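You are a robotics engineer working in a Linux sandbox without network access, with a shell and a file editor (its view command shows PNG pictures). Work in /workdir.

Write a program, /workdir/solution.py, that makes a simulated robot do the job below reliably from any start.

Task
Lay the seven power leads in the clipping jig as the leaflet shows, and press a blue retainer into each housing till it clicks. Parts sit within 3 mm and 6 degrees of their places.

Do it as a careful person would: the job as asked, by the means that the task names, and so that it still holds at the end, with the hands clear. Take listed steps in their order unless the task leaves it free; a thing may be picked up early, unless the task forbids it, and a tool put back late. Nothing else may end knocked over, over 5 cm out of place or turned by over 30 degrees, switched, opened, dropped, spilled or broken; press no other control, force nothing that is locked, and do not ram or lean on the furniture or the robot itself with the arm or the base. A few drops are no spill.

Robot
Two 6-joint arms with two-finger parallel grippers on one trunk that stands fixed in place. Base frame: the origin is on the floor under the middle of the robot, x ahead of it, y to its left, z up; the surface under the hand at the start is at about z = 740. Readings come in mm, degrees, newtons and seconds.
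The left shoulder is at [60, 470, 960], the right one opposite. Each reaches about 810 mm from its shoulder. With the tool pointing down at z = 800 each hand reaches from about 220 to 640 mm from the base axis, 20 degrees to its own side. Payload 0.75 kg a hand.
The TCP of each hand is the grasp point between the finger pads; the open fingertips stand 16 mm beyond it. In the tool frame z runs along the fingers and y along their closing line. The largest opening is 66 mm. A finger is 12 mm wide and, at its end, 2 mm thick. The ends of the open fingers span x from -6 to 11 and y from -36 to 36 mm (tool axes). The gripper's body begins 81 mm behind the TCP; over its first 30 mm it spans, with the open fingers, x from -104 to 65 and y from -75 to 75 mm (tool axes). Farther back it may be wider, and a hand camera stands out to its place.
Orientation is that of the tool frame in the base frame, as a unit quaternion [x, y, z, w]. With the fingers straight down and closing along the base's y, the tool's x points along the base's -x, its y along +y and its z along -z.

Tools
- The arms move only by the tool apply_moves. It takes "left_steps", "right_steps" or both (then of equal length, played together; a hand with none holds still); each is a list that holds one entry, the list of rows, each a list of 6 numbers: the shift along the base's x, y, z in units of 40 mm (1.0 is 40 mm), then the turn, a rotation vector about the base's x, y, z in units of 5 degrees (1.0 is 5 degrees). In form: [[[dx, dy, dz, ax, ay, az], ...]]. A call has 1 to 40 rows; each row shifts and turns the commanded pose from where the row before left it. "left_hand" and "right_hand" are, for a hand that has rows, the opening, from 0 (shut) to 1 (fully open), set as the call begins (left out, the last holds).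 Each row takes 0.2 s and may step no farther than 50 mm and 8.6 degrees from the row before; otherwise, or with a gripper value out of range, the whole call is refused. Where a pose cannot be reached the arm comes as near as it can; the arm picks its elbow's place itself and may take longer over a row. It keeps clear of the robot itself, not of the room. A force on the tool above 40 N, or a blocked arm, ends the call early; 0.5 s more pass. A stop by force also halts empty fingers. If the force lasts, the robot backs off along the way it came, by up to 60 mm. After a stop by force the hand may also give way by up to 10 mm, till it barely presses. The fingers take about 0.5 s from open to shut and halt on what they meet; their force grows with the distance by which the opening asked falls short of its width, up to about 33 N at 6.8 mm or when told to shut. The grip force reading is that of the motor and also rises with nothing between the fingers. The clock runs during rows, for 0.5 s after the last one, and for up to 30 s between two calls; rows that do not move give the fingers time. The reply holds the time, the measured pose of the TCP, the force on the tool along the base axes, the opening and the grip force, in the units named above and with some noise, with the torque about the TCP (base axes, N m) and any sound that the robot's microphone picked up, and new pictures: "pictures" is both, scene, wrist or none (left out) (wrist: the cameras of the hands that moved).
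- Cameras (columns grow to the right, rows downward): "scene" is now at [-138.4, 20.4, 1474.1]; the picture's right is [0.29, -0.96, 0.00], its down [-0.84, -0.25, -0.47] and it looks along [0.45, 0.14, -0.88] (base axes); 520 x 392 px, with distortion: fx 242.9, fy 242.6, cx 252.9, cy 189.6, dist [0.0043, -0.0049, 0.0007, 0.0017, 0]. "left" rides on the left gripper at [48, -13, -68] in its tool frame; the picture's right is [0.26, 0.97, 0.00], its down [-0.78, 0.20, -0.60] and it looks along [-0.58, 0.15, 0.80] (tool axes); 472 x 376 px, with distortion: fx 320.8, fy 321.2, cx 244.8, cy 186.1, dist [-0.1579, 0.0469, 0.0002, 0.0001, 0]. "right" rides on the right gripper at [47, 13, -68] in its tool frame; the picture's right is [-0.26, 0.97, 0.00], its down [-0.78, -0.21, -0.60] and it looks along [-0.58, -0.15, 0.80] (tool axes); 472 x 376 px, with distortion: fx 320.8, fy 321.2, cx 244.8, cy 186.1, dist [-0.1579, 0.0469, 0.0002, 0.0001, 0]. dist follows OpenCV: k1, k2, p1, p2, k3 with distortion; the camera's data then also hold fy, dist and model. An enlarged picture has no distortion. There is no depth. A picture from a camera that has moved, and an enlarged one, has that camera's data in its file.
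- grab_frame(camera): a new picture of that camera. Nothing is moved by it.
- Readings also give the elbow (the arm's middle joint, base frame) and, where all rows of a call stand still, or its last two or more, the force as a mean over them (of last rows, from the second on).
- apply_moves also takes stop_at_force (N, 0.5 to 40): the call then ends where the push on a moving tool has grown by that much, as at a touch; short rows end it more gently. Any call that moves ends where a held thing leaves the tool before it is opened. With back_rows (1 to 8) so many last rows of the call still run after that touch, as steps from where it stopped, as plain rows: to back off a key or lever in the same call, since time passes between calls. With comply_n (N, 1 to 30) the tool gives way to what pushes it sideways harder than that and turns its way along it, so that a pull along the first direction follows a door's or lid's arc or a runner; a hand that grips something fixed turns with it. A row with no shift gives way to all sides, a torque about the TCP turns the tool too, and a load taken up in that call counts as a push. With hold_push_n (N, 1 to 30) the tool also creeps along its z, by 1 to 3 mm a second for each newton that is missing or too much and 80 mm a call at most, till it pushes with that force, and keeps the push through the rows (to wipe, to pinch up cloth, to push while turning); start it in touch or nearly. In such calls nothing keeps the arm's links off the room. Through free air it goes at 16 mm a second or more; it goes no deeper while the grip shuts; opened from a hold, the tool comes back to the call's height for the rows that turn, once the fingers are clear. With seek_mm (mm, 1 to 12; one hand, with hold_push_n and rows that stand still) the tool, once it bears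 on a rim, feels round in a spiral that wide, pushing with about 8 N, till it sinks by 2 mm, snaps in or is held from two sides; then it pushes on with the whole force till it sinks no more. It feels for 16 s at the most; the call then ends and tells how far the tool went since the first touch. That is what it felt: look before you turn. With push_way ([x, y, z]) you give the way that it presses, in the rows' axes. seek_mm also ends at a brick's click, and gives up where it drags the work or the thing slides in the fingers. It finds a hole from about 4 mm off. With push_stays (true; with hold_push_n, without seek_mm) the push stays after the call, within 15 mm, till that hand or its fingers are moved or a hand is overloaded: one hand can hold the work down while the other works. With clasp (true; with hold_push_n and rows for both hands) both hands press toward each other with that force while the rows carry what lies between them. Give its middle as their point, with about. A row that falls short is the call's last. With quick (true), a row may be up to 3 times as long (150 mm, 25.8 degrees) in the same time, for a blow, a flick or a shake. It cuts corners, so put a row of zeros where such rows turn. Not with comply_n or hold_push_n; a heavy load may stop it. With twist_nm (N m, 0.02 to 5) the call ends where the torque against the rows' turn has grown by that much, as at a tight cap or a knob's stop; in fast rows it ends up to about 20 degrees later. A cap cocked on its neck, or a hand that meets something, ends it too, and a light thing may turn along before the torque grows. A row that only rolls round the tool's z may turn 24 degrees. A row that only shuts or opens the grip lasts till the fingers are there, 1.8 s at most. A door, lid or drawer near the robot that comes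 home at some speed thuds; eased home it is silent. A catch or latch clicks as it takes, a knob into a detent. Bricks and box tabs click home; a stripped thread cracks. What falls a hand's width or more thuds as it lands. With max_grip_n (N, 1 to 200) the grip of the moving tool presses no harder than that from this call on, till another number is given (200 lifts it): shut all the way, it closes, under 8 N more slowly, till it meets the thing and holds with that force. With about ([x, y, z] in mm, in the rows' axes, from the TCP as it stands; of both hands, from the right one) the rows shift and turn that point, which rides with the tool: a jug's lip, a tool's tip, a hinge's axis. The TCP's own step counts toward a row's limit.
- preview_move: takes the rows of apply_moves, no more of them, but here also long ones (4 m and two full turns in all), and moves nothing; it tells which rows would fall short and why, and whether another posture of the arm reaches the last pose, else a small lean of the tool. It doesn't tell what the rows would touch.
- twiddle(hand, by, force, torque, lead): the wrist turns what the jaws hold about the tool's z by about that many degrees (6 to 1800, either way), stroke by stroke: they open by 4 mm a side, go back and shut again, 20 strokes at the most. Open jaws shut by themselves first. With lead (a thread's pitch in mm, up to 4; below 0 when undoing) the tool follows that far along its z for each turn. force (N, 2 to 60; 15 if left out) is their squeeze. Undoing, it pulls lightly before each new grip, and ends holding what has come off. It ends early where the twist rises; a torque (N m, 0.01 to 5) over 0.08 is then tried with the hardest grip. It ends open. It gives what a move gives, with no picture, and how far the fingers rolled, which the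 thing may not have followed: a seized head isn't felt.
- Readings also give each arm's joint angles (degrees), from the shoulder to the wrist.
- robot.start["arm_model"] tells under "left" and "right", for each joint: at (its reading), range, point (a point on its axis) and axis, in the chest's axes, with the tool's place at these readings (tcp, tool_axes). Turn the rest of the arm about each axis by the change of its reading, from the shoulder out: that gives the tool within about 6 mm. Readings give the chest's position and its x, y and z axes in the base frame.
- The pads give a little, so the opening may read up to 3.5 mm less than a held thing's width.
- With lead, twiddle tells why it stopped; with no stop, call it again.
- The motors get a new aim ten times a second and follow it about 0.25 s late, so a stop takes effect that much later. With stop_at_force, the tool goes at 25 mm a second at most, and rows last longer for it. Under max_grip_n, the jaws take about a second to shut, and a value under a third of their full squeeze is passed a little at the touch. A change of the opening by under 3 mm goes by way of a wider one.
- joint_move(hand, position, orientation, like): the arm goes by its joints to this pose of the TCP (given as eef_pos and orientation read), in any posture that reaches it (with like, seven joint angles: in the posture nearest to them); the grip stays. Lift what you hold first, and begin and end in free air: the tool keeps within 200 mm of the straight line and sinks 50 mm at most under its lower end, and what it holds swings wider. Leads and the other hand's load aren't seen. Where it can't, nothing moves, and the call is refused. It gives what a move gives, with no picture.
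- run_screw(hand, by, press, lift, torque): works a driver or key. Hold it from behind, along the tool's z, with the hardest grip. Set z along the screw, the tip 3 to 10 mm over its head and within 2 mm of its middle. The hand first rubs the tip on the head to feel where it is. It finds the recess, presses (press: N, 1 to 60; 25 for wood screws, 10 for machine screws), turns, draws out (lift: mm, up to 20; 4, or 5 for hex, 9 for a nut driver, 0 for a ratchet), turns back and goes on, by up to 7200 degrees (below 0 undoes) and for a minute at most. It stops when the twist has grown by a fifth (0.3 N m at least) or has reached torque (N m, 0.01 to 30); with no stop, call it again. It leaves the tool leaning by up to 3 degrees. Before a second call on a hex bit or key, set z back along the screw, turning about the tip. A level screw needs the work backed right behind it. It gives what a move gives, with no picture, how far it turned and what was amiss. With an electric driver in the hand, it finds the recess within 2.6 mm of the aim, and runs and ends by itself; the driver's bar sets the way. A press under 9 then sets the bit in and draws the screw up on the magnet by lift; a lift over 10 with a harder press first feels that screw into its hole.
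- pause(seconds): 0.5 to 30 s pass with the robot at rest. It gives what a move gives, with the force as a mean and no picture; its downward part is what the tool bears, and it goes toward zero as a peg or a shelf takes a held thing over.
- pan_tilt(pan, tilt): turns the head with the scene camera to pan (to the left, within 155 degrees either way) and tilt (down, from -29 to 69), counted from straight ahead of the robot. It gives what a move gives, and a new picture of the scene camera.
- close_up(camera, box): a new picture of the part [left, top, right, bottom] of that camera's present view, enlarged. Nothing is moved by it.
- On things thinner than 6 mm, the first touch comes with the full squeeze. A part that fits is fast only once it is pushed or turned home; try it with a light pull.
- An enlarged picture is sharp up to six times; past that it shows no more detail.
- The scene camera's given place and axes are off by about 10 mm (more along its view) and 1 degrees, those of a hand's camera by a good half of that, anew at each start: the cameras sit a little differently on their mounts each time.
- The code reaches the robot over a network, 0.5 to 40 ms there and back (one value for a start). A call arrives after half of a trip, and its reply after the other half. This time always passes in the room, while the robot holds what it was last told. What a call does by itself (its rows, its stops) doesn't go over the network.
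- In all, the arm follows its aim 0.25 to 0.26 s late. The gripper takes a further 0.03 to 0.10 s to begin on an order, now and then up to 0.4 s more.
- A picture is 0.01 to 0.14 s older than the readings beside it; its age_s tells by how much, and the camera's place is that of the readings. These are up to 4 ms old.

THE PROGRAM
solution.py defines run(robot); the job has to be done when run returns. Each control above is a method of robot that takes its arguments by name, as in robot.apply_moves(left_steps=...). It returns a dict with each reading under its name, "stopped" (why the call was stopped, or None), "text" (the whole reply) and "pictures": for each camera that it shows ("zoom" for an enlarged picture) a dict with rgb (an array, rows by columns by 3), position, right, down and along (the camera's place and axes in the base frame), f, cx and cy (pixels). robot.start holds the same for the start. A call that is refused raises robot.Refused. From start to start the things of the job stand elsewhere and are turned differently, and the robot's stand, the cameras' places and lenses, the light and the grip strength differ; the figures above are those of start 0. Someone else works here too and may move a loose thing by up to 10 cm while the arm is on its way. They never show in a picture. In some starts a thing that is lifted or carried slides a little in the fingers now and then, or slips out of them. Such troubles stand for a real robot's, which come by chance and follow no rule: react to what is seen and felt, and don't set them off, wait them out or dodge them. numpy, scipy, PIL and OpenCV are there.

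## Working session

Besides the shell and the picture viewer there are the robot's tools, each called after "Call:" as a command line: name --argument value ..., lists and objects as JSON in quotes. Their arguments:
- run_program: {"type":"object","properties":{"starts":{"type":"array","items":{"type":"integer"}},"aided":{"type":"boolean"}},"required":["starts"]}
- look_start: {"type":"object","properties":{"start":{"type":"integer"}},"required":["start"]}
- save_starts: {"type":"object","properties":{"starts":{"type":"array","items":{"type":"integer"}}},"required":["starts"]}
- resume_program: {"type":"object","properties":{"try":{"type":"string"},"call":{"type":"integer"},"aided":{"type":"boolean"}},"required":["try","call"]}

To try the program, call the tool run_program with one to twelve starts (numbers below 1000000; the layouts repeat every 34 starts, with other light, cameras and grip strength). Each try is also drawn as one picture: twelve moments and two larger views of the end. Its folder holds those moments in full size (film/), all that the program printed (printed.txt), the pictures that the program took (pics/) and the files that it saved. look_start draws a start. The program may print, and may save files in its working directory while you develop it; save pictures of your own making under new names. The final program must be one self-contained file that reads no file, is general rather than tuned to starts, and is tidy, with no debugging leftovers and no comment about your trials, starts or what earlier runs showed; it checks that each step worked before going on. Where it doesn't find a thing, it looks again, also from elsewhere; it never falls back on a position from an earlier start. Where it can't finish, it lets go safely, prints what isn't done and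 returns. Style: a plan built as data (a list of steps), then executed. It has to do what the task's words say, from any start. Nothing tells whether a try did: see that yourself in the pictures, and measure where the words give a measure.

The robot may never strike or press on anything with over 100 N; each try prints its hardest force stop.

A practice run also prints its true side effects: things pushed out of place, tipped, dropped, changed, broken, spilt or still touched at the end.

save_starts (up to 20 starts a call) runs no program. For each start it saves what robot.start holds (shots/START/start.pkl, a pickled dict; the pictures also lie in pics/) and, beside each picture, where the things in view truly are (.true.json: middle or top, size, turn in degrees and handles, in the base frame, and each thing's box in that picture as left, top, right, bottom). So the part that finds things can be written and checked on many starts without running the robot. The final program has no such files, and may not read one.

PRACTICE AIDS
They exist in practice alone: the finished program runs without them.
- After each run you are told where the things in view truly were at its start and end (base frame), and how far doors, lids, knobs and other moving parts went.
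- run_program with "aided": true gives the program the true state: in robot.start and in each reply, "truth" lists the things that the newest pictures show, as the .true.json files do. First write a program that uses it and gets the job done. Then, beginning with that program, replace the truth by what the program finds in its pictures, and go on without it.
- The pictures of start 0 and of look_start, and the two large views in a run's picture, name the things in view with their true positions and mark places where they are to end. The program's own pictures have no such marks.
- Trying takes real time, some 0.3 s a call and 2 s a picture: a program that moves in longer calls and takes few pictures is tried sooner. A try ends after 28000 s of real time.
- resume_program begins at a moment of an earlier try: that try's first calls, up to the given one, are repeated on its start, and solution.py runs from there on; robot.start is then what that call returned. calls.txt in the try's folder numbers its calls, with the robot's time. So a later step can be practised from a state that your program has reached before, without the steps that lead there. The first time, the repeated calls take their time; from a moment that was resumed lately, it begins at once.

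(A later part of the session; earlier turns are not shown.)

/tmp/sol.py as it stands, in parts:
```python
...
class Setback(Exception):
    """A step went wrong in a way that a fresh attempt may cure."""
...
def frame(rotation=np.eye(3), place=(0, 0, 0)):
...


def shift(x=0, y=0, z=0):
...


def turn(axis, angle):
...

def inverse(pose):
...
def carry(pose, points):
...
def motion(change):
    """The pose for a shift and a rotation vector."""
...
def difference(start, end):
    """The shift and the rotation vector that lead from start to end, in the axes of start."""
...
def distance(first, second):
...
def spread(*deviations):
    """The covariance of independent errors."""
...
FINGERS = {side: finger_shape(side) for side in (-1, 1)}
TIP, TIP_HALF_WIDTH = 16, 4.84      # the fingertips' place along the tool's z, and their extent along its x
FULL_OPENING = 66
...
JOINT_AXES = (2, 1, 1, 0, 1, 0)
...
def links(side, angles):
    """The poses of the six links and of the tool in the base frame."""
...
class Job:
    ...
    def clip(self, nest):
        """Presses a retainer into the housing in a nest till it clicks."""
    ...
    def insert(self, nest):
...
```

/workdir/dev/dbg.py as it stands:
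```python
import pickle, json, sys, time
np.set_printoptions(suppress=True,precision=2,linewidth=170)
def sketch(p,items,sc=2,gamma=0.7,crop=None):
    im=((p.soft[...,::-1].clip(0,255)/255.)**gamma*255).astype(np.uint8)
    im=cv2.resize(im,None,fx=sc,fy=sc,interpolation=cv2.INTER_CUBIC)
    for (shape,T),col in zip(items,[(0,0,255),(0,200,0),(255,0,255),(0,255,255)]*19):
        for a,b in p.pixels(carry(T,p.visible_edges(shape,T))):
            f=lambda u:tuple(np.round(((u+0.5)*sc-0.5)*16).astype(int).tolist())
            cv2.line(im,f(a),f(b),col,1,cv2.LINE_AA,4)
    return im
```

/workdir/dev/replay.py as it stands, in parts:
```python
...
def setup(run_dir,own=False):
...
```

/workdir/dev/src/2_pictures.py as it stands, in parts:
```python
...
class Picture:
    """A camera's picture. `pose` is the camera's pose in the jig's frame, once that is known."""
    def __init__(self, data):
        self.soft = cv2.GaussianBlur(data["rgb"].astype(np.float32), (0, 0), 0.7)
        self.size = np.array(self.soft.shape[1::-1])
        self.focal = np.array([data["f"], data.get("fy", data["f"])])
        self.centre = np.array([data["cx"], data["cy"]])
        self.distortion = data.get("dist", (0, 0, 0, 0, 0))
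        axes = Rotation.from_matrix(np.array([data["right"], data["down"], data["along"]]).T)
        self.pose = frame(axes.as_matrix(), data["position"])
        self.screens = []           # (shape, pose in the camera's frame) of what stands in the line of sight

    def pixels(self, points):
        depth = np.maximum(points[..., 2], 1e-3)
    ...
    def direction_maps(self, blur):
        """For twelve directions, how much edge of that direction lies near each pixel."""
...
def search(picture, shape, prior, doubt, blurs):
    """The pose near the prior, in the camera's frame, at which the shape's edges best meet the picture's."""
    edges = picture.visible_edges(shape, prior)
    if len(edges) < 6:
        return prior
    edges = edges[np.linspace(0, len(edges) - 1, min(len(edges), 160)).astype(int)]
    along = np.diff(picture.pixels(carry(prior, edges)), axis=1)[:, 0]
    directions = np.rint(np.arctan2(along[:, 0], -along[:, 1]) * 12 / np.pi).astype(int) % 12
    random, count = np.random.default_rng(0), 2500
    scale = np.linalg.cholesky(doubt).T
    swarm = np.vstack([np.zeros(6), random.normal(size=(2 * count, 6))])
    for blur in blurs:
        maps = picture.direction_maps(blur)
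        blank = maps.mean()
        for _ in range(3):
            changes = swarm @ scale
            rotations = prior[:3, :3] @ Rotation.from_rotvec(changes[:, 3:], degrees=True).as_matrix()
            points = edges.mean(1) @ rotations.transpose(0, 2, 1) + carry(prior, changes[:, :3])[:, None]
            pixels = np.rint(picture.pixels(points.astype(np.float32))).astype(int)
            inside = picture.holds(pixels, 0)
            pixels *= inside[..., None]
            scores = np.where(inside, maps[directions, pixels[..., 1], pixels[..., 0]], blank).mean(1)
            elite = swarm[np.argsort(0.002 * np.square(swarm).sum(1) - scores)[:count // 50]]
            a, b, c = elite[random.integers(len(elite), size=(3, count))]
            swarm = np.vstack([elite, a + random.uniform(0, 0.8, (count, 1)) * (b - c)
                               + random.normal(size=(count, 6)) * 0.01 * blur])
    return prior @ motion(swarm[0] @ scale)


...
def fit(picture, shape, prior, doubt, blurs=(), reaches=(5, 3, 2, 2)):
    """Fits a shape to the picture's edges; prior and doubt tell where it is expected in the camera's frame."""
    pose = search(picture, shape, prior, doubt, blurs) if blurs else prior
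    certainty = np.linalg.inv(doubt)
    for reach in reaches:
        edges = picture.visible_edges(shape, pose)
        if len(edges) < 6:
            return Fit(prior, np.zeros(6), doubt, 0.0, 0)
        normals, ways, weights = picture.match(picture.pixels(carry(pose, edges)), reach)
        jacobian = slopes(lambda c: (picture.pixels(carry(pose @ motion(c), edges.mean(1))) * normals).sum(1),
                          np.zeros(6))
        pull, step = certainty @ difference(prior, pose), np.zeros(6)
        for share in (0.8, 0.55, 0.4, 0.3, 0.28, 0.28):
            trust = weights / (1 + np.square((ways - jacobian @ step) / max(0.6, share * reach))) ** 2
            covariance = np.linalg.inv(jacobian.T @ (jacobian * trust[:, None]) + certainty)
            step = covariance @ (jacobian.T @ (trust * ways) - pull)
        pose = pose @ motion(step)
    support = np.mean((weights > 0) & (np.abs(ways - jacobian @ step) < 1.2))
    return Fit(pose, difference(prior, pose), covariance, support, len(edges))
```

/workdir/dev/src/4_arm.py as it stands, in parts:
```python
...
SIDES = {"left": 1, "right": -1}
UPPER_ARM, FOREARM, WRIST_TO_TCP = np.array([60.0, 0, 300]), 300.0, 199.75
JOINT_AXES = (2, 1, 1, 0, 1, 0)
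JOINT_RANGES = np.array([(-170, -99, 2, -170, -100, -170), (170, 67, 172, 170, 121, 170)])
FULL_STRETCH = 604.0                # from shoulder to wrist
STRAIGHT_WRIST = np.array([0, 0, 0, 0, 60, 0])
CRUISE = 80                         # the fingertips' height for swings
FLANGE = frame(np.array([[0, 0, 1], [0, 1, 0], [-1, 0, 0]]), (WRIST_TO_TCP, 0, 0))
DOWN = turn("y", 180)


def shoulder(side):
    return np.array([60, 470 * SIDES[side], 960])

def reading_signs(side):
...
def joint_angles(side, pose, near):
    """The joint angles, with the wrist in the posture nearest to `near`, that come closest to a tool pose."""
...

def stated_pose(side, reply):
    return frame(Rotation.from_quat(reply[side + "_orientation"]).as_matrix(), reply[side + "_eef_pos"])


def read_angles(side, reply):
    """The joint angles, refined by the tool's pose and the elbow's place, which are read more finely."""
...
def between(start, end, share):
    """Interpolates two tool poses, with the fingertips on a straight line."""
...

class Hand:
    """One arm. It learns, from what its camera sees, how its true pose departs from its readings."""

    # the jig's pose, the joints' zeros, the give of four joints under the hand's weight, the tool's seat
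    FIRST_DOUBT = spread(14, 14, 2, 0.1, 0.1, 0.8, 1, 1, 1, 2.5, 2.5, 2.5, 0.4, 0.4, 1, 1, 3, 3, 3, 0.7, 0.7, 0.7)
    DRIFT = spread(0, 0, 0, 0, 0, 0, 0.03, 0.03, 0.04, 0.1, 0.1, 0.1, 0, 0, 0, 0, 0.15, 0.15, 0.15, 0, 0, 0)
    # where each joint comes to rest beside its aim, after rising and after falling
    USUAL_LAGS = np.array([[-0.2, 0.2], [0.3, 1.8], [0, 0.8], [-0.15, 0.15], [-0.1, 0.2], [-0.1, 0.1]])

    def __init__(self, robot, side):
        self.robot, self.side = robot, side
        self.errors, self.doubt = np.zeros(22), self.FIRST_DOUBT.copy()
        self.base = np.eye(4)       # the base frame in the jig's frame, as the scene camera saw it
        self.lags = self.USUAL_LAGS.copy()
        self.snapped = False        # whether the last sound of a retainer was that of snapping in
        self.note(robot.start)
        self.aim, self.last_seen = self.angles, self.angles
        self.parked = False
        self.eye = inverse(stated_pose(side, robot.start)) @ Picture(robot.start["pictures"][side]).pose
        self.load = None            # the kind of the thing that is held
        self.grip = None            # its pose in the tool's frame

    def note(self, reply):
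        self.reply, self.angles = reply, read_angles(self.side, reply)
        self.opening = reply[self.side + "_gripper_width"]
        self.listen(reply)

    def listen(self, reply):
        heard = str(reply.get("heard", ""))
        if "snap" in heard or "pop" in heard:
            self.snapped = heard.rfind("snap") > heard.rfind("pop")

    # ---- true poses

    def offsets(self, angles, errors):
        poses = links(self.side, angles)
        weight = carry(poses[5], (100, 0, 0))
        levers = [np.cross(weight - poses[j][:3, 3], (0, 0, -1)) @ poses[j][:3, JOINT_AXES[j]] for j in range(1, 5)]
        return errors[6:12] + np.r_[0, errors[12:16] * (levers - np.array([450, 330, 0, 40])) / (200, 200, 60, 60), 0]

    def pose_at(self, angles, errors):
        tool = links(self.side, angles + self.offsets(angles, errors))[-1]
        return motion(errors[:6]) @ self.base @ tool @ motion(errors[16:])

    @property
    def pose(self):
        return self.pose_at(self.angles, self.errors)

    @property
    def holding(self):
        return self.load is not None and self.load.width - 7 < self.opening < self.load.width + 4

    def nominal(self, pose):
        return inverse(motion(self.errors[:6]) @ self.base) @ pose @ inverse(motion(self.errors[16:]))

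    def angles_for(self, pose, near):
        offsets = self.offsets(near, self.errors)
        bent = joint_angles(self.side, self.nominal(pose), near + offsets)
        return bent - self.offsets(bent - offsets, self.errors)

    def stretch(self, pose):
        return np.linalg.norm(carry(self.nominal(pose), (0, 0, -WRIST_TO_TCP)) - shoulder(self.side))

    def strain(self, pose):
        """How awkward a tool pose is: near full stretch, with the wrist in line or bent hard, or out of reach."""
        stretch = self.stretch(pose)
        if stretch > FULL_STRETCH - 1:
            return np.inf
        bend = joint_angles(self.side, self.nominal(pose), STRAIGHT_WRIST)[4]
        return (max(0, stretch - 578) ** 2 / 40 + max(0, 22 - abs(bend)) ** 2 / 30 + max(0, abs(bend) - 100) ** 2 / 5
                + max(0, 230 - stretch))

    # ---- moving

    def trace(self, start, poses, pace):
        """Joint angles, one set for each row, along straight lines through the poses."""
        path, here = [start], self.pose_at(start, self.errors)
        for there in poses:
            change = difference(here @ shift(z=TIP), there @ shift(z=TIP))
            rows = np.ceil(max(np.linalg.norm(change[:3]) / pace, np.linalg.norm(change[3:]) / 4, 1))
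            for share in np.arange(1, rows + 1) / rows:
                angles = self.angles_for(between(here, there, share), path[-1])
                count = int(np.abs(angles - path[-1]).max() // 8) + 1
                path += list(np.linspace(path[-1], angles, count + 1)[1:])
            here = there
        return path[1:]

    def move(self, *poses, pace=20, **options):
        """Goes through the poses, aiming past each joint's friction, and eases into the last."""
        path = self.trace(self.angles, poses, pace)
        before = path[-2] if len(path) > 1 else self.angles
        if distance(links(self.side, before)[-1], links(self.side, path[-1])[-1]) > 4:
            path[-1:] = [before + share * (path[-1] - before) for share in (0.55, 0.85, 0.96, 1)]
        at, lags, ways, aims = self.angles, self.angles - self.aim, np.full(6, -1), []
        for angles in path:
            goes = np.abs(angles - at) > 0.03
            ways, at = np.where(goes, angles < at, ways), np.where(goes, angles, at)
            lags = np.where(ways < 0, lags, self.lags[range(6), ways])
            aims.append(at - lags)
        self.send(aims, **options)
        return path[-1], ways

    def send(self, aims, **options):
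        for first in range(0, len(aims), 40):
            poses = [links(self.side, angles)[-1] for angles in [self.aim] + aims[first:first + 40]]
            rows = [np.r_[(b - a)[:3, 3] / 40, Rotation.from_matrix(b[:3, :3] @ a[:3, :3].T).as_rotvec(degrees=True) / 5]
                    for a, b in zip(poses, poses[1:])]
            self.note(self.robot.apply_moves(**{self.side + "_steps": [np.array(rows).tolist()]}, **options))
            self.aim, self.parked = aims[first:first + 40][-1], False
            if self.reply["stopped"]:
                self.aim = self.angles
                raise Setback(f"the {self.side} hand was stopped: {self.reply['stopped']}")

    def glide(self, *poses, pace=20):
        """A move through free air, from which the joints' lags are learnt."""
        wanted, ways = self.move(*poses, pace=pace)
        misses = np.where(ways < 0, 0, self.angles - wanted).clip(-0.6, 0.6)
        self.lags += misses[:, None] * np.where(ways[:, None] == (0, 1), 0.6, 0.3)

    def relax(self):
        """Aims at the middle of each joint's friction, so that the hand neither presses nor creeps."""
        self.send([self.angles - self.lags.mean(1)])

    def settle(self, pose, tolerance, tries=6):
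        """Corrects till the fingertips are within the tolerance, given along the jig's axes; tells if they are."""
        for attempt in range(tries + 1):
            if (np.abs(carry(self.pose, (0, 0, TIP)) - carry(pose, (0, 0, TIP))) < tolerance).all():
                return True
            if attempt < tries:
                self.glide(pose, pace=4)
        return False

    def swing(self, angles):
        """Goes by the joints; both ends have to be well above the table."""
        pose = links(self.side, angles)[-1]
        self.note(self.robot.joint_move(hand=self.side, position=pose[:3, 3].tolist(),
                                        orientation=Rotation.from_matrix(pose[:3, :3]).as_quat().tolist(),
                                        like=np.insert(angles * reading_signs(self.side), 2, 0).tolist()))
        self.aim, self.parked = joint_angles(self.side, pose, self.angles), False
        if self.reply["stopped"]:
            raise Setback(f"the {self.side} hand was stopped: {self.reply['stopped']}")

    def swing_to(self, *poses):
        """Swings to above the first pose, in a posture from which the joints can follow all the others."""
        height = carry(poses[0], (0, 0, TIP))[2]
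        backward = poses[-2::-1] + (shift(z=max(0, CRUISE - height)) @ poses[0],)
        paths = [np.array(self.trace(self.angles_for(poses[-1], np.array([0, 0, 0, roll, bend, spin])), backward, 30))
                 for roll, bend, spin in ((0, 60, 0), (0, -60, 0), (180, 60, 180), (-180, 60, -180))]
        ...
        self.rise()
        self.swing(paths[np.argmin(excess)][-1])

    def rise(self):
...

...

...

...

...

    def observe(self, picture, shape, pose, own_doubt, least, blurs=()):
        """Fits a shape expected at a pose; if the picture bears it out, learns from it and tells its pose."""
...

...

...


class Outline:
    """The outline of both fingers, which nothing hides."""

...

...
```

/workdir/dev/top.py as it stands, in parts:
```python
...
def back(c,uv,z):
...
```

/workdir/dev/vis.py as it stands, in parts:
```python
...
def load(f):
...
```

View /tmp/stiff.png

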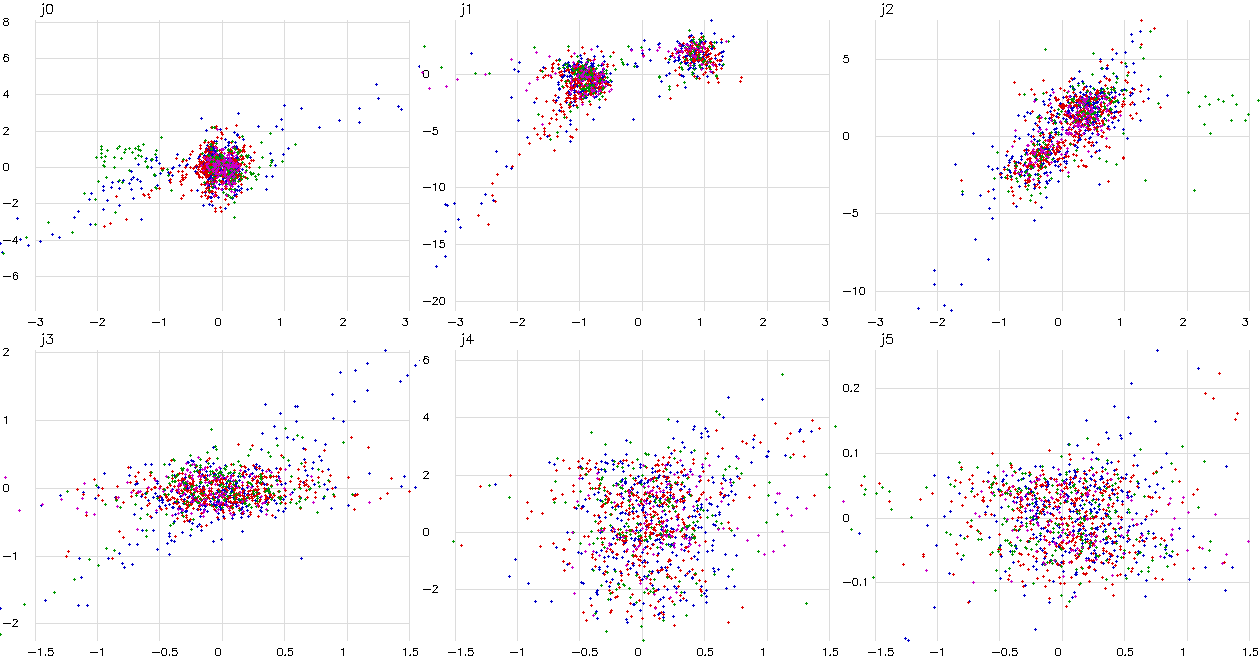

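```bash
cd /workdir; cat dev/calshape.py | head -60; python3 - <<'E'
import json,glob
f=sorted(glob.glob('shots/5/pics/*.true.json'))[0]
d=json.load(open(f))
for t in (d if isinstance(d,list) else d.get('things',d)):
    print(t)
E
python3 - <<'E'
import cv2,numpy as np
a=cv2.imread('/workdir/runs/016_start5/fit094.jpg');b=cv2.imread('/workdir/runs/016_start5/fit098.jpg');print(a.shape)
cv2.imwrite('/tmp/a.png',np.hstack([a,b])[:,:,:])
E
```

```text
import sys;sys.path.insert(0,'dev')
from shapes import *
from scipy.optimize import least_squares
np.set_printoptions(suppress=True,precision=2,linewidth=150)
def calib(parts,p,keys,views,Ts,reaches=(8,5,3,2,2),piece=3,blockers=None,ps=1.0):
    p=dict(p);Ts=list(Ts)
    for reach in reaches:
        M=Model(parts(p),piece);D=[]
        def pts(q):
            P=parts(q);return np.array([P[k][i]+(a+c)/2*(P[k][j]-P[k][i]) for k,i,j,a,c in M.ix])
        P0=pts(p);dP=[(pts({**p,k:p[k]+0.01})-P0)/0.01 for k in keys]
        for i,(v,T) in enumerate(zip(views,Ts)):
            k=visible(v,M,T,blockers[i] if blockers else ())
            n,d,w=match(v,v.pixel(carry(T,M.A[k])),v.pixel(carry(T,M.B[k])),reach)
            u0=v.pixel(carry(T,P0[k]))
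            J=np.zeros((len(k),len(keys)+6*len(views)))
            for a,e in enumerate(np.eye(6)): J[:,len(keys)+6*i+a]=((v.pixel(carry(T@step(e*.01),P0[k]))-u0)*n).sum(1)/.01
            for a,e in enumerate(dP): J[:,a]=((v.pixel(carry(T,P0[k]+e[k]*.01))-u0)*n).sum(1)/.01
            D.append((J,d,w))
        J,d,w=[np.concatenate(z) for z in zip(*D)];x=np.zeros(J.shape[1])
        for c in(1,.7,.5,.4,.3,.3,.3):
            ww=w/(1+((d-J@x)/max(.6,c*reach))**2)**2
            x=np.linalg.solve(J.T@(J*ww[:,None])+np.diag([ps]*len(keys)+[0.01]*(6*len(views))),J.T@(ww*d))
        for a,k in enumerate(keys): p[k]+=x[a]
        Ts=[T@step(x[len(keys)+6*i:][:6]) for i,T in enumerate(Ts)]
    print({k:round(float(v),2) for k,v in p.items()},'med',np.median(np.abs(d-J@x)[w>0]))
    return p,Ts
def pnp(v,T0,o):
    s=least_squares(lambda x:np.r_[(v.pixel(carry(T0@step(x),[b for a,b in o]))-[a for a,b in o]).ravel(),x*[.01,.01,.01,.1,.1,.1]],np.zeros(6))
    return T0@step(s.x)
if __name__=='__main__':
    V=[load('runs/005_start0/pics/005_zoom'),load('runs/005_start0/pics/007_zoom'),load('runs/005_start0/pics/011_zoom'),load('runs/004_start0/pics/009_zoom'),load('runs/005_start0/pics/016_left')]
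    O=[[((737-472,17),(0,-11,0)),((921-472,31),(0,11,0)),((725-472,147),(0,-11,18)),((917-472,162),(0,11,18)),((736-472,251),(36,-10,17)),((885-472,261),(36,10,17))],
       [((1653-1416,55),(0,-11,0)),((1808-1416,64),(0,11,0)),((1644-1416,156),(0,-11,18)),((1810-1416,166),(0,11,18)),((1651-1416,273),(36,-10,17)),((1776-1416,279),(36,10,17))],
       [((808-472,404-376),(0,-11,0)),((810-472,480-376),(0,-11,18)),((877-472,547-376),(0,11,18)),((638-472,557-376),(36,-10,17)),((703-472,609-376),(36,10,17)),((643-472,484-376),(36,-10,0))],
       [((1152-944,484-376),(14,-11,18)),((1325-944,504-376),(14,11,18)),((1143-944,648-376),(36,-10,17)),((1283-944,661-376),(36,10,17))],
       [(((1255-944)/2,(781-752)/2),(0,11,0)),(((1382-944)/2,(997-752)/2),(36,-10,17)),(((1428-944)/2,(906-752)/2),(36,10,17)),(((1431-944)/2,(872-752)/2),(36,10,0)),(((1195-944)/2,(906-752)/2),(0,-11,18))]]
    Ts=[pnp(v,inv(v.T)@frame(None,(518,306,740)),o) for v,o in zip(V,O)]
    p=dict(HOU);p['L']=36;p['ae']=32
    p,Ts=calib(hou_parts,p,[k for k in p if k not in('w',)],V,Ts,(12,12,10,8,6,5,4,3,3,2,2),piece=2)
    M=Model(hou_parts(p),2)
    for v,T in zip(V,Ts): print(twist(v.T@T))
    ims=[draw(v,[(M,T)],sc=2,gamma=1.5) for v,T in zip(V[:4],Ts)]
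    cv2.imwrite('/tmp/m.png',np.vstack([np.hstack(ims[:2])[:620],np.hstack(ims[2:])[:620]]))
{'name': 'power lead', 'centre': [445.0, 333.0, 750.0], 'size': [22.0, 20.0, 59.0], 'yaw': -90.0, 'tilt': 90, 'foot_top_z': [740.0, 761.0], 'box': [237, -23, 270, 67]}
{'name': 'power lead', 'centre': [393.0, 411.0, 750.0], 'size': [22.0, 20.0, 59.0], 'yaw': -57.0, 'tilt': 90, 'foot_top_z': [740.0, 761.0], 'box': [325, -21, 360, 31]}
{'name': 'power lead', 'centre': [511.0, 403.0, 750.0], 'size': [22.0, 20.0, 59.0], 'yaw': -80.0, 'tilt': 90, 'foot_top_z': [740.0, 761.0], 'box': [289, -22, 329, 131]}
{'name': 'power lead', 'centre': [473.0, -34.0, 750.0], 'size': [22.0, 20.0, 59.0], 'yaw': -99.0, 'tilt': 90, 'foot_top_z': [740.0, 761.0]}
{'name': 'power lead', 'centre': [575.0, -44.0, 750.0], 'size': [22.0, 20.0, 59.0], 'yaw': -66.0, 'tilt': 90, 'foot_top_z': [740.0, 761.0]}
{'name': 'power lead', 'centre': [659.0, -88.0, 750.0], 'size': [22.0, 20.0, 59.0], 'yaw': -64.0, 'tilt': 90, 'foot_top_z': [740.0, 761.0]}
{'name': 'power lead', 'centre': [452.0, -160.0, 750.0], 'size': [22.0, 20.0, 59.0], 'yaw': -91.0, 'tilt': 90, 'foot_top_z': [740.0, 761.0]}
{'name': 'power lead retainer', 'centre': [311.0, 197.0, 754.0], 'size': [20.0, 8.0, 21.0], 'yaw': -85.0, 'tilt': 90, 'foot_top_z': [750.0, 758.0]}
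{'name': 'power lead retainer', 'centre': [312.0, 158.0, 754.0], 'size': [20.0, 8.0, 21.0], 'yaw': -89.0, 'tilt': 90, 'foot_top_z': [750.0, 758.0]}
{'name': 'power lead retainer', 'centre': [313.0, 117.0, 754.0], 'size': [20.0, 8.0, 21.0], 'yaw': -85.0, 'tilt': 90, 'foot_top_z': [750.0, 758.0]}
{'name': 'power lead retainer', 'centre': [314.0, 78.0, 754.0], 'size': [20.0, 8.0, 21.0], 'yaw': -88.0, 'tilt': 90, 'foot_top_z': [750.0, 758.0]}
{'name': 'power lead retainer', 'centre': [315.0, 37.0, 754.0], 'size': [20.0, 8.0, 21.0], 'yaw': -85.0, 'tilt': 90, 'foot_top_z': [750.0, 758.0]}
{'name': 'power lead retainer', 'centre': [317.0, -3.0, 754.0], 'size': [20.0, 8.0, 21.0], 'yaw': -86.0, 'tilt': 90, 'foot_top_z': [750.0, 758.0]}
{'name': 'power lead retainer', 'centre': [318.0, -41.0, 754.0], 'size': [20.0, 8.0, 21.0], 'yaw': -94.0, 'tilt': 90, 'foot_top_z': [750.0, 758.0]}
{'name': 'pink lead small plug', 'centre': [401.0, 514.0, 746.0], 'size': [15.0, 12.0, 40.0], 'yaw': -90.0, 'tilt': 90, 'foot_top_z': [740.0, 752.0], 'box': [414, 5, 443, 48]}
{'name': 'pink lead large plug', 'centre': [450.0, 544.0, 747.0], 'size': [20.0, 15.0, 46.0], 'yaw': -90.0, 'tilt': 90, 'foot_top_z': [740.0, 755.0], 'box': [416, 55, 450, 98]}
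(752, 944, 3)
```

View /tmp/a.png

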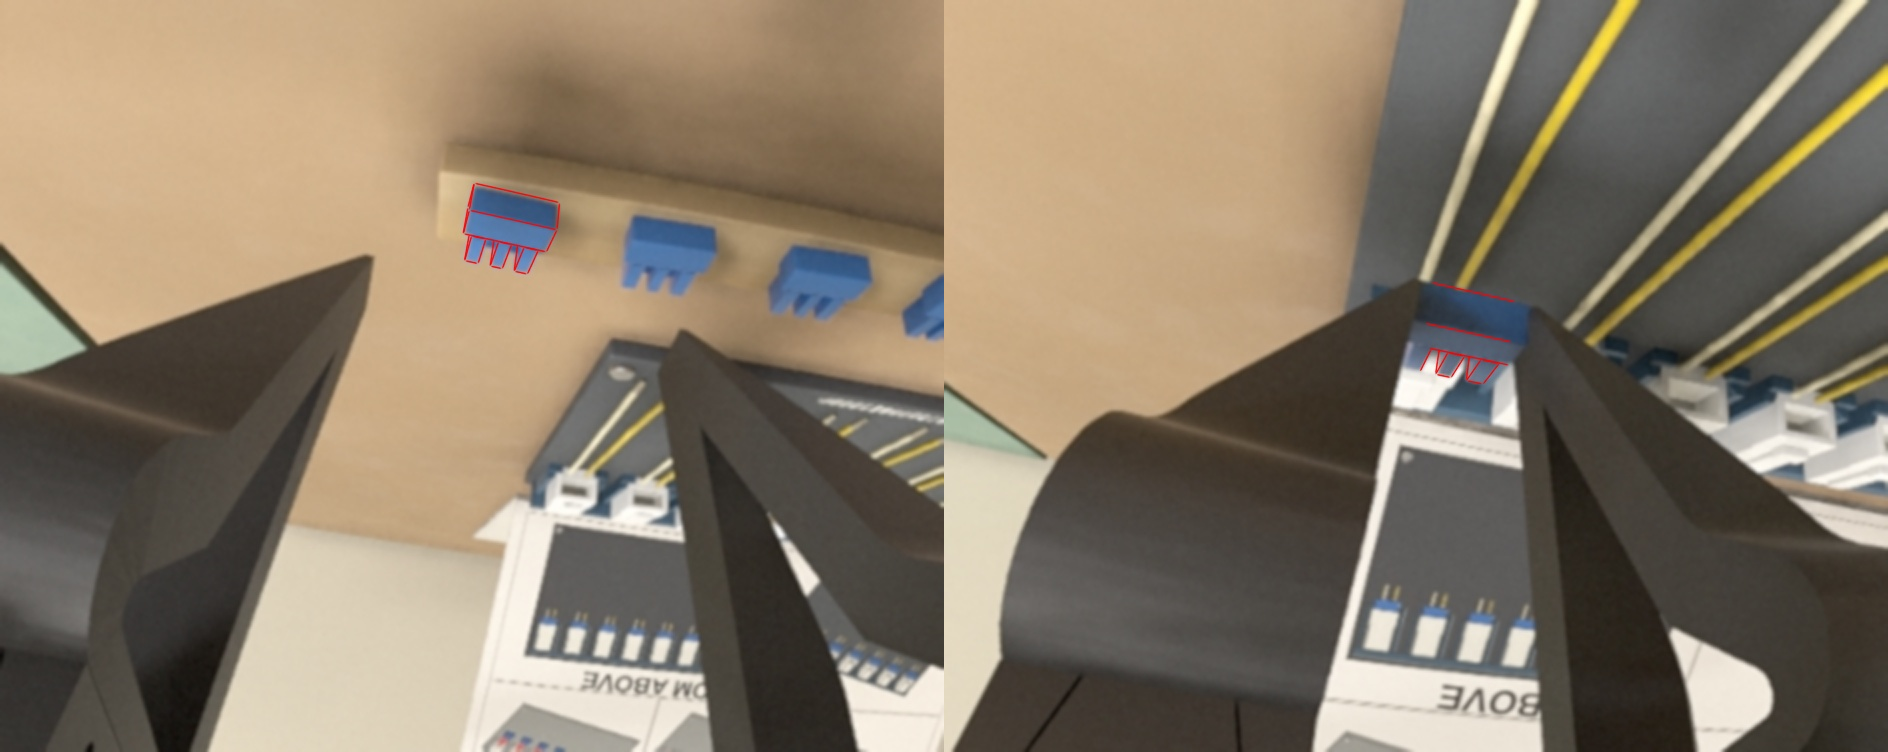

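```bash
cd /workdir; cat > /tmp/ac.py <<'E'
import sys,pickle,numpy as np
sys.path.insert(0,'/workdir/dev')
import replay
g=replay.setup('',False);globals().update(g)
def levers(side,q):
    P=links(side,q);w=carry(P[5],(100,0,0))
    return np.array([np.cross(w-P[j][:3,3],(0,0,-1))@P[j][:3,JOINT_AXES[j]] for j in range(6)])
def model(side,q,s):
    l=(levers(side,q)-[0,500,270,0,0,0])/100
    return np.array([0,1.23,.34,0,0,0])+np.array([0,.24,.1,.7,.5,0])*l+s*(np.array([.14,.86,.42,.1,.17,.15])+np.array([0,.12,.06,0,0,0])*l)
R=[];N=[];RP=[]
for run in ('016_start5','016_start0','016_start6','016_start13'):
    start,log=pickle.load(open(f'runs/{run}/log.pkl','rb'))
    n={'left':0,'right':0};cnt={}
    for name,k,r in log:
        if isinstance(r,str): continue
        if name=='joint_move': n[k['hand']]=0
        if name=='apply_moves':
            for s in n:
                if s+'_steps' in k and np.abs(k[s+'_steps']).max()>1e-6: n[s]+=1;cnt[r['clock']]=n[s]
    mv=[m for m in pickle.load(open(f'runs/{run}/moves.pkl','rb')) if m[1]<320 and m[1] in cnt]
    prev=None
    for m in mv:
        s=np.where(m[5]<0,np.nan,m[5]*2-1.);s[np.abs(m[6]-m[2])<0.15]=np.nan
        r=m[6]-m[7]-model(m[0],m[6],s)
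        if m[9]=='lay': r*=np.nan
        R.append(r);N.append(cnt[m[1]]);RP.append(prev if cnt[m[1]]>1 else r*np.nan);prev=r
R=np.array(R);N=np.array(N);RP=np.array(RP)
mad=lambda x:1.48*np.nanmedian(np.abs(x-np.nanmedian(x,0)),0)
for a,b in((1,1),(2,2),(3,4),(5,7),(8,11),(12,30)):
    k=(N>=a)&(N<=b);print(a,b,k.sum(),'sd',mad(R[k]),'mean',np.nanmedian(R[k],0))
print('diff sd',mad(R-RP),'all',mad(R))
E
python3 /tmp/ac.py; cat dev/e2.py | head -50
```

```text
1 1 50 sd [0.07 0.1  0.17 0.42 0.22 0.45] mean [ 0.02 -0.01 -0.03  0.03  0.1  -0.01]
2 2 41 sd [0.09 0.15 0.15 0.24 0.2  0.34] mean [-0.04 -0.05  0.   -0.04 -0.01 -0.03]
3 4 68 sd [0.08 0.14 0.22 0.38 0.28 0.4 ] mean [ 0.02 -0.01  0.02 -0.14 -0.06  0.12]
5 7 102 sd [0.07 0.13 0.27 0.35 0.29 0.32] mean [ 0.01  0.01 -0.03 -0.08  0.04 -0.  ]
8 11 125 sd [0.06 0.16 0.31 0.25 0.26 0.33] mean [-0.01 -0.    0.01 -0.04  0.05 -0.02]
12 30 132 sd [0.08 0.15 0.44 0.23 0.32 0.28] mean [ 0.01 -0.02  0.08 -0.03 -0.    0.02]
diff sd [0.11 0.16 0.32 0.4  0.3  0.39] all [0.08 0.14 0.27 0.29 0.26 0.34]
import pickle
DOWN=Rot.from_quat([0,1,0,0])
def ori(yaw=0,pitch=0,roll=0):
    return Rot.from_euler('z',yaw,degrees=True)*Rot.from_euler('x',roll,degrees=True)*Rot.from_euler('y',-pitch,degrees=True)*DOWN
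class Dev:
    def __init__(s,robot):
        s.r=robot; s.last=robot.start; s.log=[]
        s.cmd={h:tool(s.last,h) for h in('left','right')}
    def go(s,h,T,hold=2,tag='',step=30,**kw):
        C=s.cmd[h];d=T[:3,3]-C[:3,3];rv=Rot.from_matrix(T[:3,:3]@C[:3,:3].T).as_rotvec(degrees=True)
        n=int(max(1,np.ceil(np.linalg.norm(d)/step),np.ceil(np.linalg.norm(rv)/6)))
        rows=[list(d/n/40)+list(rv/n/5)]*n+[[0]*6]*hold
        r=s.last=s.r.apply_moves(**{h+'_steps':[rows]},**kw);s.cmd[h]=T
        if r['stopped']: print(r['stopped']); s.cmd[h]=tool(r,h)
        for k in r:
            if 'reach' in k: print(k,r[k])
        s.log.append((tag,h,T,r));return r
    def save(s): pickle.dump(s.log,open('log.pkl','wb'))
```

```bash
cd /workdir/dev; cp -r src src_v2; python3 - <<'E'
import re
p='src/4_arm.py';s=open(p).read()
head=s[:s.index('class Hand:')]
tail=s[s.index('class Outline:'):]
head=head.replace('''JOINT_RANGES = np.array([(-170, -99, 2, -170, -100, -170), (170, 67, 172, 170, 121, 170)])
''','''JOINT_RANGES = np.array([(-170, -99, 2, -155, -95, -155), (170, 70, 172, 155, 115, 155)])
STIFFNESS = np.array([1250, 5500, 5000, 1200, 2300, 200])       # N mm for each degree that a joint is off its aim
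''').replace('''DOWN = turn("y", 180)
''','''DOWN = turn("y", 180)
DECK = np.array([176, 846])         # the front and the top of the robot's own deck, in the base frame
GRIPPER_BACK = np.array([(65, y, -86) for y in (-20, 20)] + [(31, y, -56) for y in (-50, 50)]
                        + [(33, 0, z) for z in range(-70, -230, -15)])
''').replace('''def stated_pose(''','''def torques(side, angles, force, point):
    """The joint torques that a force causes at a point given in the tool's frame."""
    poses = links(side, angles)
    return np.array([np.cross(carry(poses[-1], point) - pose[:3, 3], force) @ pose[:3, axis]
                     for pose, axis in zip(poses, JOINT_AXES)])


def levers(side, angles):
    """The lever that the hand's weight has on each joint."""
    return torques(side, angles, (0, 0, -1), (0, 0, 100 - WRIST_TO_TCP))


def slackness(side, angles):
    """How far each joint sags from its aim, and how far friction holds it back."""
    lever = levers(side, angles) / 100
    return (lever * (0, 0.245, 0.125, 0.7, 0.5, 0),
            lever * (0, 0.12, 0.06, 0, 0, 0) + (0.14, 0.26, 0.26, 0.1, 0.17, 0.15))


def stated_pose(''')
body='''class Hand:
    """One arm. It learns, from what its camera sees, how its true pose departs from its readings."""

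    # the jig's pose, the joints' zeros, the give of four joints under the hand's weight, the tool's seat
    FIRST_DOUBT = spread(14, 14, 2, 0.1, 0.1, 0.8, 1, 1, 1, 2.5, 2.5, 2.5, 0.4, 0.4, 1, 1, 3, 3, 3, 0.7, 0.7, 0.7)
    DRIFT = spread(0, 0, 0, 0, 0, 0, 0.03, 0.03, 0.04, 0.1, 0.1, 0.1, 0, 0, 0, 0, 0.15, 0.15, 0.15, 0, 0, 0)

    def __init__(self, robot, side):
        self.robot, self.side = robot, side
        self.errors, self.doubt = np.zeros(22), self.FIRST_DOUBT.copy()
        self.base = np.eye(4)       # the base frame in the jig's frame, as the scene camera saw it
        self.snapped = False        # whether the last sound of a retainer was that of snapping in
        self.note(robot.grab_frame(camera=side))
        self.lens, self.last_seen = Picture(self.reply["pictures"][side]), self.angles
        self.aim = stated_pose(side, self.reply)        # the commanded pose, in the base frame
        self.bias = np.zeros(3)     # by how much the arm has lately been missing the poses that it was sent to
        self.eye = inverse(self.aim) @ self.lens.pose
        self.parked = False
        self.load = None            # the kind of the thing that is held
        self.grip = None            # its pose in the tool's frame

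    def note(self, reply):
        self.reply, self.angles = reply, read_angles(self.side, reply)
        self.opening = reply[self.side + "_gripper_width"]
        self.listen(reply)

    def listen(self, reply):
        heard = str(reply.get("heard", ""))
        if "snap" in heard or "pop" in heard:
            self.snapped = heard.rfind("snap") > heard.rfind("pop")

    # ---- true poses

    def offsets(self, angles, errors):
        loads = (levers(self.side, angles)[1:5] - (450, 330, 0, 40)) / (200, 200, 60, 60)
        return errors[6:12] + np.r_[0, errors[12:16] * loads, 0]

    def pose_at(self, angles, errors):
        tool = links(self.side, angles + self.offsets(angles, errors))[-1]
        return motion(errors[:6]) @ self.base @ tool @ motion(errors[16:])

    @property
    def pose(self):
        return self.pose_at(self.angles, self.errors)

    @property
    def holding(self):
        return self.load is not None and self.load.width - 5 < self.opening < self.load.width + 3

    def nominal(self, pose):
        return inverse(motion(self.errors[:6]) @ self.base) @ pose @ inverse(motion(self.errors[16:]))

    def angles_for(self, pose, near):
        offsets = self.offsets(near, self.errors)
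        bent = joint_angles(self.side, self.nominal(pose), near + offsets)
        return bent - self.offsets(bent - offsets, self.errors)

    def stretch(self, pose):
        return np.linalg.norm(carry(self.nominal(pose), (0, 0, -WRIST_TO_TCP)) - shoulder(self.side))

    def strain(self, pose):
        """How awkward a tool pose is: far out, with the wrist in line or bent hard, near the deck, or impossible."""
        stretch, nominal = self.stretch(pose), self.nominal(pose)
        if stretch > FULL_STRETCH - 1:
            return np.inf
        angles = joint_angles(self.side, nominal, STRAIGHT_WRIST) - self.errors[6:12]
        lift, bend = angles[1], abs(angles[4])
        room = min((carry(tool, GRIPPER_BACK)[:, ::2] - DECK).max(1).min()
                   for tool in (nominal, links(self.side, angles)[-1]))
        if room < -4 or lift > JOINT_RANGES[1, 1]:
            return np.inf
        excesses = np.array([stretch - 580, 230 - stretch, lift - 64, 22 - bend, bend - 100, 6 - room])
        return np.square(excesses.clip(0)) @ (0.025, 0.1, 1, 0.03, 0.2, 0.5)

    # ---- moving

    def trace(self, start, poses, pace):
        """Joint angles, one set for each row, along straight lines through the poses."""
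        path, here = [start], self.pose_at(start, self.errors)
        for there in poses:
            change = difference(here @ shift(z=TIP), there @ shift(z=TIP))
            rows = np.ceil(max(np.linalg.norm(change[:3]) / pace, np.linalg.norm(change[3:]) / 4, 1))
            for share in np.arange(1, rows + 1) / rows:
                angles = self.angles_for(between(here, there, share), path[-1])
                count = int(np.abs(angles - path[-1]).max() // 8) + 1
                path += list(np.linspace(path[-1], angles, count + 1)[1:])
            here = there
        return path[1:]

    def aimed_angles(self):
        return joint_angles(self.side, shift(*self.bias) @ self.aim, self.angles)

    def aim_for(self, angles):
        return shift(*-self.bias) @ links(self.side, angles)[-1]

    def move(self, *poses, pace=20, **options):
        """Goes through the poses, aiming past each joint's sag and friction, and eases into the last."""
        path = self.trace(self.angles, poses, pace)
        before = path[-2] if len(path) > 1 else self.angles
        if distance(links(self.side, before)[-1], links(self.side, path[-1])[-1]) > 4:
            path[-1:] = [before + share * (path[-1] - before) for share in (0.55, 0.85, 0.96, 1)]
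        at, aims = self.angles, []
        sag, friction = slackness(self.side, at)
        ways = ((self.aimed_angles() + sag - at) / friction).clip(-1, 1)
        for angles in path:
            goes = np.abs(angles - at) > 0.04
            ways, at = np.where(goes, np.sign(angles - at), ways), np.where(goes, angles, at)
            sag, friction = slackness(self.side, at)
            aims.append(self.aim_for(at - sag + ways * friction))
        self.send(aims, **options)
        return path[-1]

    def send(self, aims, **options):
        """Commands poses of the base frame, in rows that are short enough."""
        rows = []
        for start, end in zip([self.aim] + aims, aims):
            rotation = Rotation.from_matrix(end[:3, :3] @ start[:3, :3].T)
            row = np.r_[(end - start)[:3, 3] / 40, rotation.as_rotvec(degrees=True) / 5]
            count = int(max(np.linalg.norm(row[:3]), np.linalg.norm(row[3:]) / 1.6)) + 1
            rows += [(row / count).round(6).tolist()] * count
        self.aim, self.parked = aims[-1], False
        for first in range(0, len(rows), 40):
            self.note(self.robot.apply_moves(**{self.side + "_steps": [rows[first:first + 40]]}, **options))
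            self.heed_stop()

    def heed_stop(self):
        if self.reply["stopped"]:
            self.aim, self.bias = stated_pose(self.side, self.reply), np.zeros(3)
            raise Setback(f"the {self.side} hand was stopped: {self.reply['stopped']}")

    def glide(self, *poses, pace=20, **options):
        """A move through free air, by which the arm's bias is learnt."""
        wanted = links(self.side, self.move(*poses, pace=pace, **options))[-1]
        miss = carry(links(self.side, self.angles)[-1] - wanted, (0, 0, TIP))
        self.bias = (self.bias + 0.55 * miss.clip(-3, 3)).clip(-4, 4)

    def settle(self, pose, tolerance, tries=4):
        """Corrects till the fingertips are within the tolerance, given along the jig's axes."""
        def miss():
            return np.abs(carry(self.pose - pose, (0, 0, TIP)))

        for _ in range(tries):
            if (miss() > tolerance).any():
                self.glide(pose, pace=4)
        if (miss() > np.array(tolerance) + 3).any():
            raise Setback(f"the {self.side} hand does not get to its place")

    def nudge(self, step):
        """Shifts the aim, along the jig's axes. It is precise while no joint turns back."""
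        self.send([shift(*self.base[:3, :3].T @ step) @ self.aim])

    def lean(self, slack, force):
        """Pushes with a force, given in the jig's axes: each joint's aim departs from `slack` as far as that takes."""
        start = self.aimed_angles()
        end = slack + torques(self.side, self.angles, self.base[:3, :3].T @ force, (0, 0, TIP)) / STIFFNESS
        count = int(np.abs(end - start).max() // 0.5) + 1
        self.send([self.aim_for(angles) for angles in np.linspace(start, end, count + 1)[1:]])

    def relax(self):
        """Aims at the middle of each joint's friction, so that the hand neither presses nor creeps."""
        self.send([self.aim_for(self.angles - slackness(self.side, self.angles)[0])])

    def swing(self, angles):
        """Goes by the joints; both ends have to be well above the table."""
        pose = links(self.side, angles)[-1]
        self.note(self.robot.joint_move(hand=self.side, position=pose[:3, 3].tolist(),
                                        orientation=Rotation.from_matrix(pose[:3, :3]).as_quat().tolist(),
                                        like=np.insert(angles * reading_signs(self.side), 2, 0).tolist()))
        self.aim, self.bias, self.parked = pose, np.zeros(3), False
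        self.heed_stop()

    def swing_to(self, *poses):
        """Swings to above the first pose, in a posture from which the joints can follow all the others."""
        height = carry(poses[0], (0, 0, TIP))[2]
        backward = poses[-2::-1] + (shift(z=max(0, CRUISE - height)) @ poses[0],)
        paths = [np.array(self.trace(self.angles_for(poses[-1], np.array([0, 0, 0, roll, bend, spin])), backward, 30))
                 for roll, bend, spin in ((0, 60, 0), (0, -60, 0), (180, 60, 180), (-180, 60, -180))]
        excess = [max(0, (path - JOINT_RANGES[1])[:, 3:].max(), (JOINT_RANGES[0] - path)[:, 3:].max()) for path in paths]
        self.rise()
        self.swing(paths[np.argmin(excess)][-1])

    def rise(self):
        height = carry(self.pose, (0, 0, TIP))[2]
        if height < CRUISE - 10:
            self.move(shift(z=CRUISE - height) @ self.pose, pace=25)

    def park(self):
        if not self.parked:
            self.rise()
            self.swing(joint_angles(self.side, shift(330, 480 * SIDES[self.side], 930) @ DOWN, STRAIGHT_WRIST))
            self.parked = True

    def opened(self, opening):
        """The option of a move that sets the fingers."""
        return {self.side + "_hand": min(opening / FULL_OPENING, 1)}

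    def fingers(self, opening, rows=2):
        parked = self.parked
        self.send([self.aim] * rows, **self.opened(opening))
        self.parked = parked

    # ---- seeing

    def look(self, others=(), at=None, zoom=1):
        """A picture from the hand's camera, enlarged round a point if one is given.

        `others` are the (shape, pose) of the things that are known to be in view.
        """
        if at is None:
            reply = self.robot.grab_frame(camera=self.side)
        else:
            size = self.lens.size / zoom
            corner = (self.lens.pixels(carry(inverse(self.pose @ self.eye), at)) - size / 2).clip(0, self.lens.size - size)
            reply = self.robot.close_up(camera=self.side, box=np.r_[corner, corner + size].astype(int).tolist())
        self.listen(reply)
        picture = Picture(reply["pictures"][self.side if at is None else "zoom"])
        picture.pose, picture.grain = self.pose @ self.eye, (1 + zoom) / 2
        own = [(FINGERS[side], shift(y=side * self.opening / 2)) for side in (-1, 1)]
        own += [(self.load.shape, self.grip)] if self.load else []
        picture.screens = ([(shape, inverse(self.eye) @ pose) for shape, pose in own]
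                           + [(shape, inverse(picture.pose) @ pose) for shape, pose in others])
        self.doubt = self.doubt + self.DRIFT * (0.2 + np.abs(self.angles - self.last_seen).sum() / 30)
        self.last_seen = self.angles
        return picture

'''
old=s[s.index('    def observe('):s.index('class Outline:')]
open(p,'w').write(head+body+old+tail)

p='src/2_pictures.py';s=open(p).read()
s=s.replace('''        self.screens = []           # (shape, pose in the camera's frame) of what stands in the line of sight
''','''        self.screens = []           # (shape, pose in the camera's frame) of what stands in the line of sight
        self.grain = 1              # the factor for all tolerances in pixels
''')
s=s.replace('''        maps = picture.direction_maps(blur)''','''        maps = picture.direction_maps(round(blur * picture.grain))''')
s=s.replace('''    for reach in reaches:
        edges''','''    for reach in np.rint(np.array(reaches) * picture.grain):
        edges''')
s=s.replace("np.abs(ways - jacobian @ step) < 1.2))","np.abs(ways - jacobian @ step) < 1.2 * picture.grain))")
open(p,'w').write(s)
E
grep -n "grain" src/*.py | head
```

```text
src/2_pictures.py:16:        self.grain = 1              # the factor for all tolerances in pixels
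src/2_pictures.py:95:        maps = picture.direction_maps(round(blur * picture.grain))
src/2_pictures.py:128:    for reach in np.rint(np.array(reaches) * picture.grain):
src/2_pictures.py:141:    support = np.mean((weights > 0) & (np.abs(ways - jacobian @ step) < 1.2 * picture.grain))
src/4_arm.py:311:        picture.pose, picture.grain = self.pose @ self.eye, (1 + zoom) / 2
```

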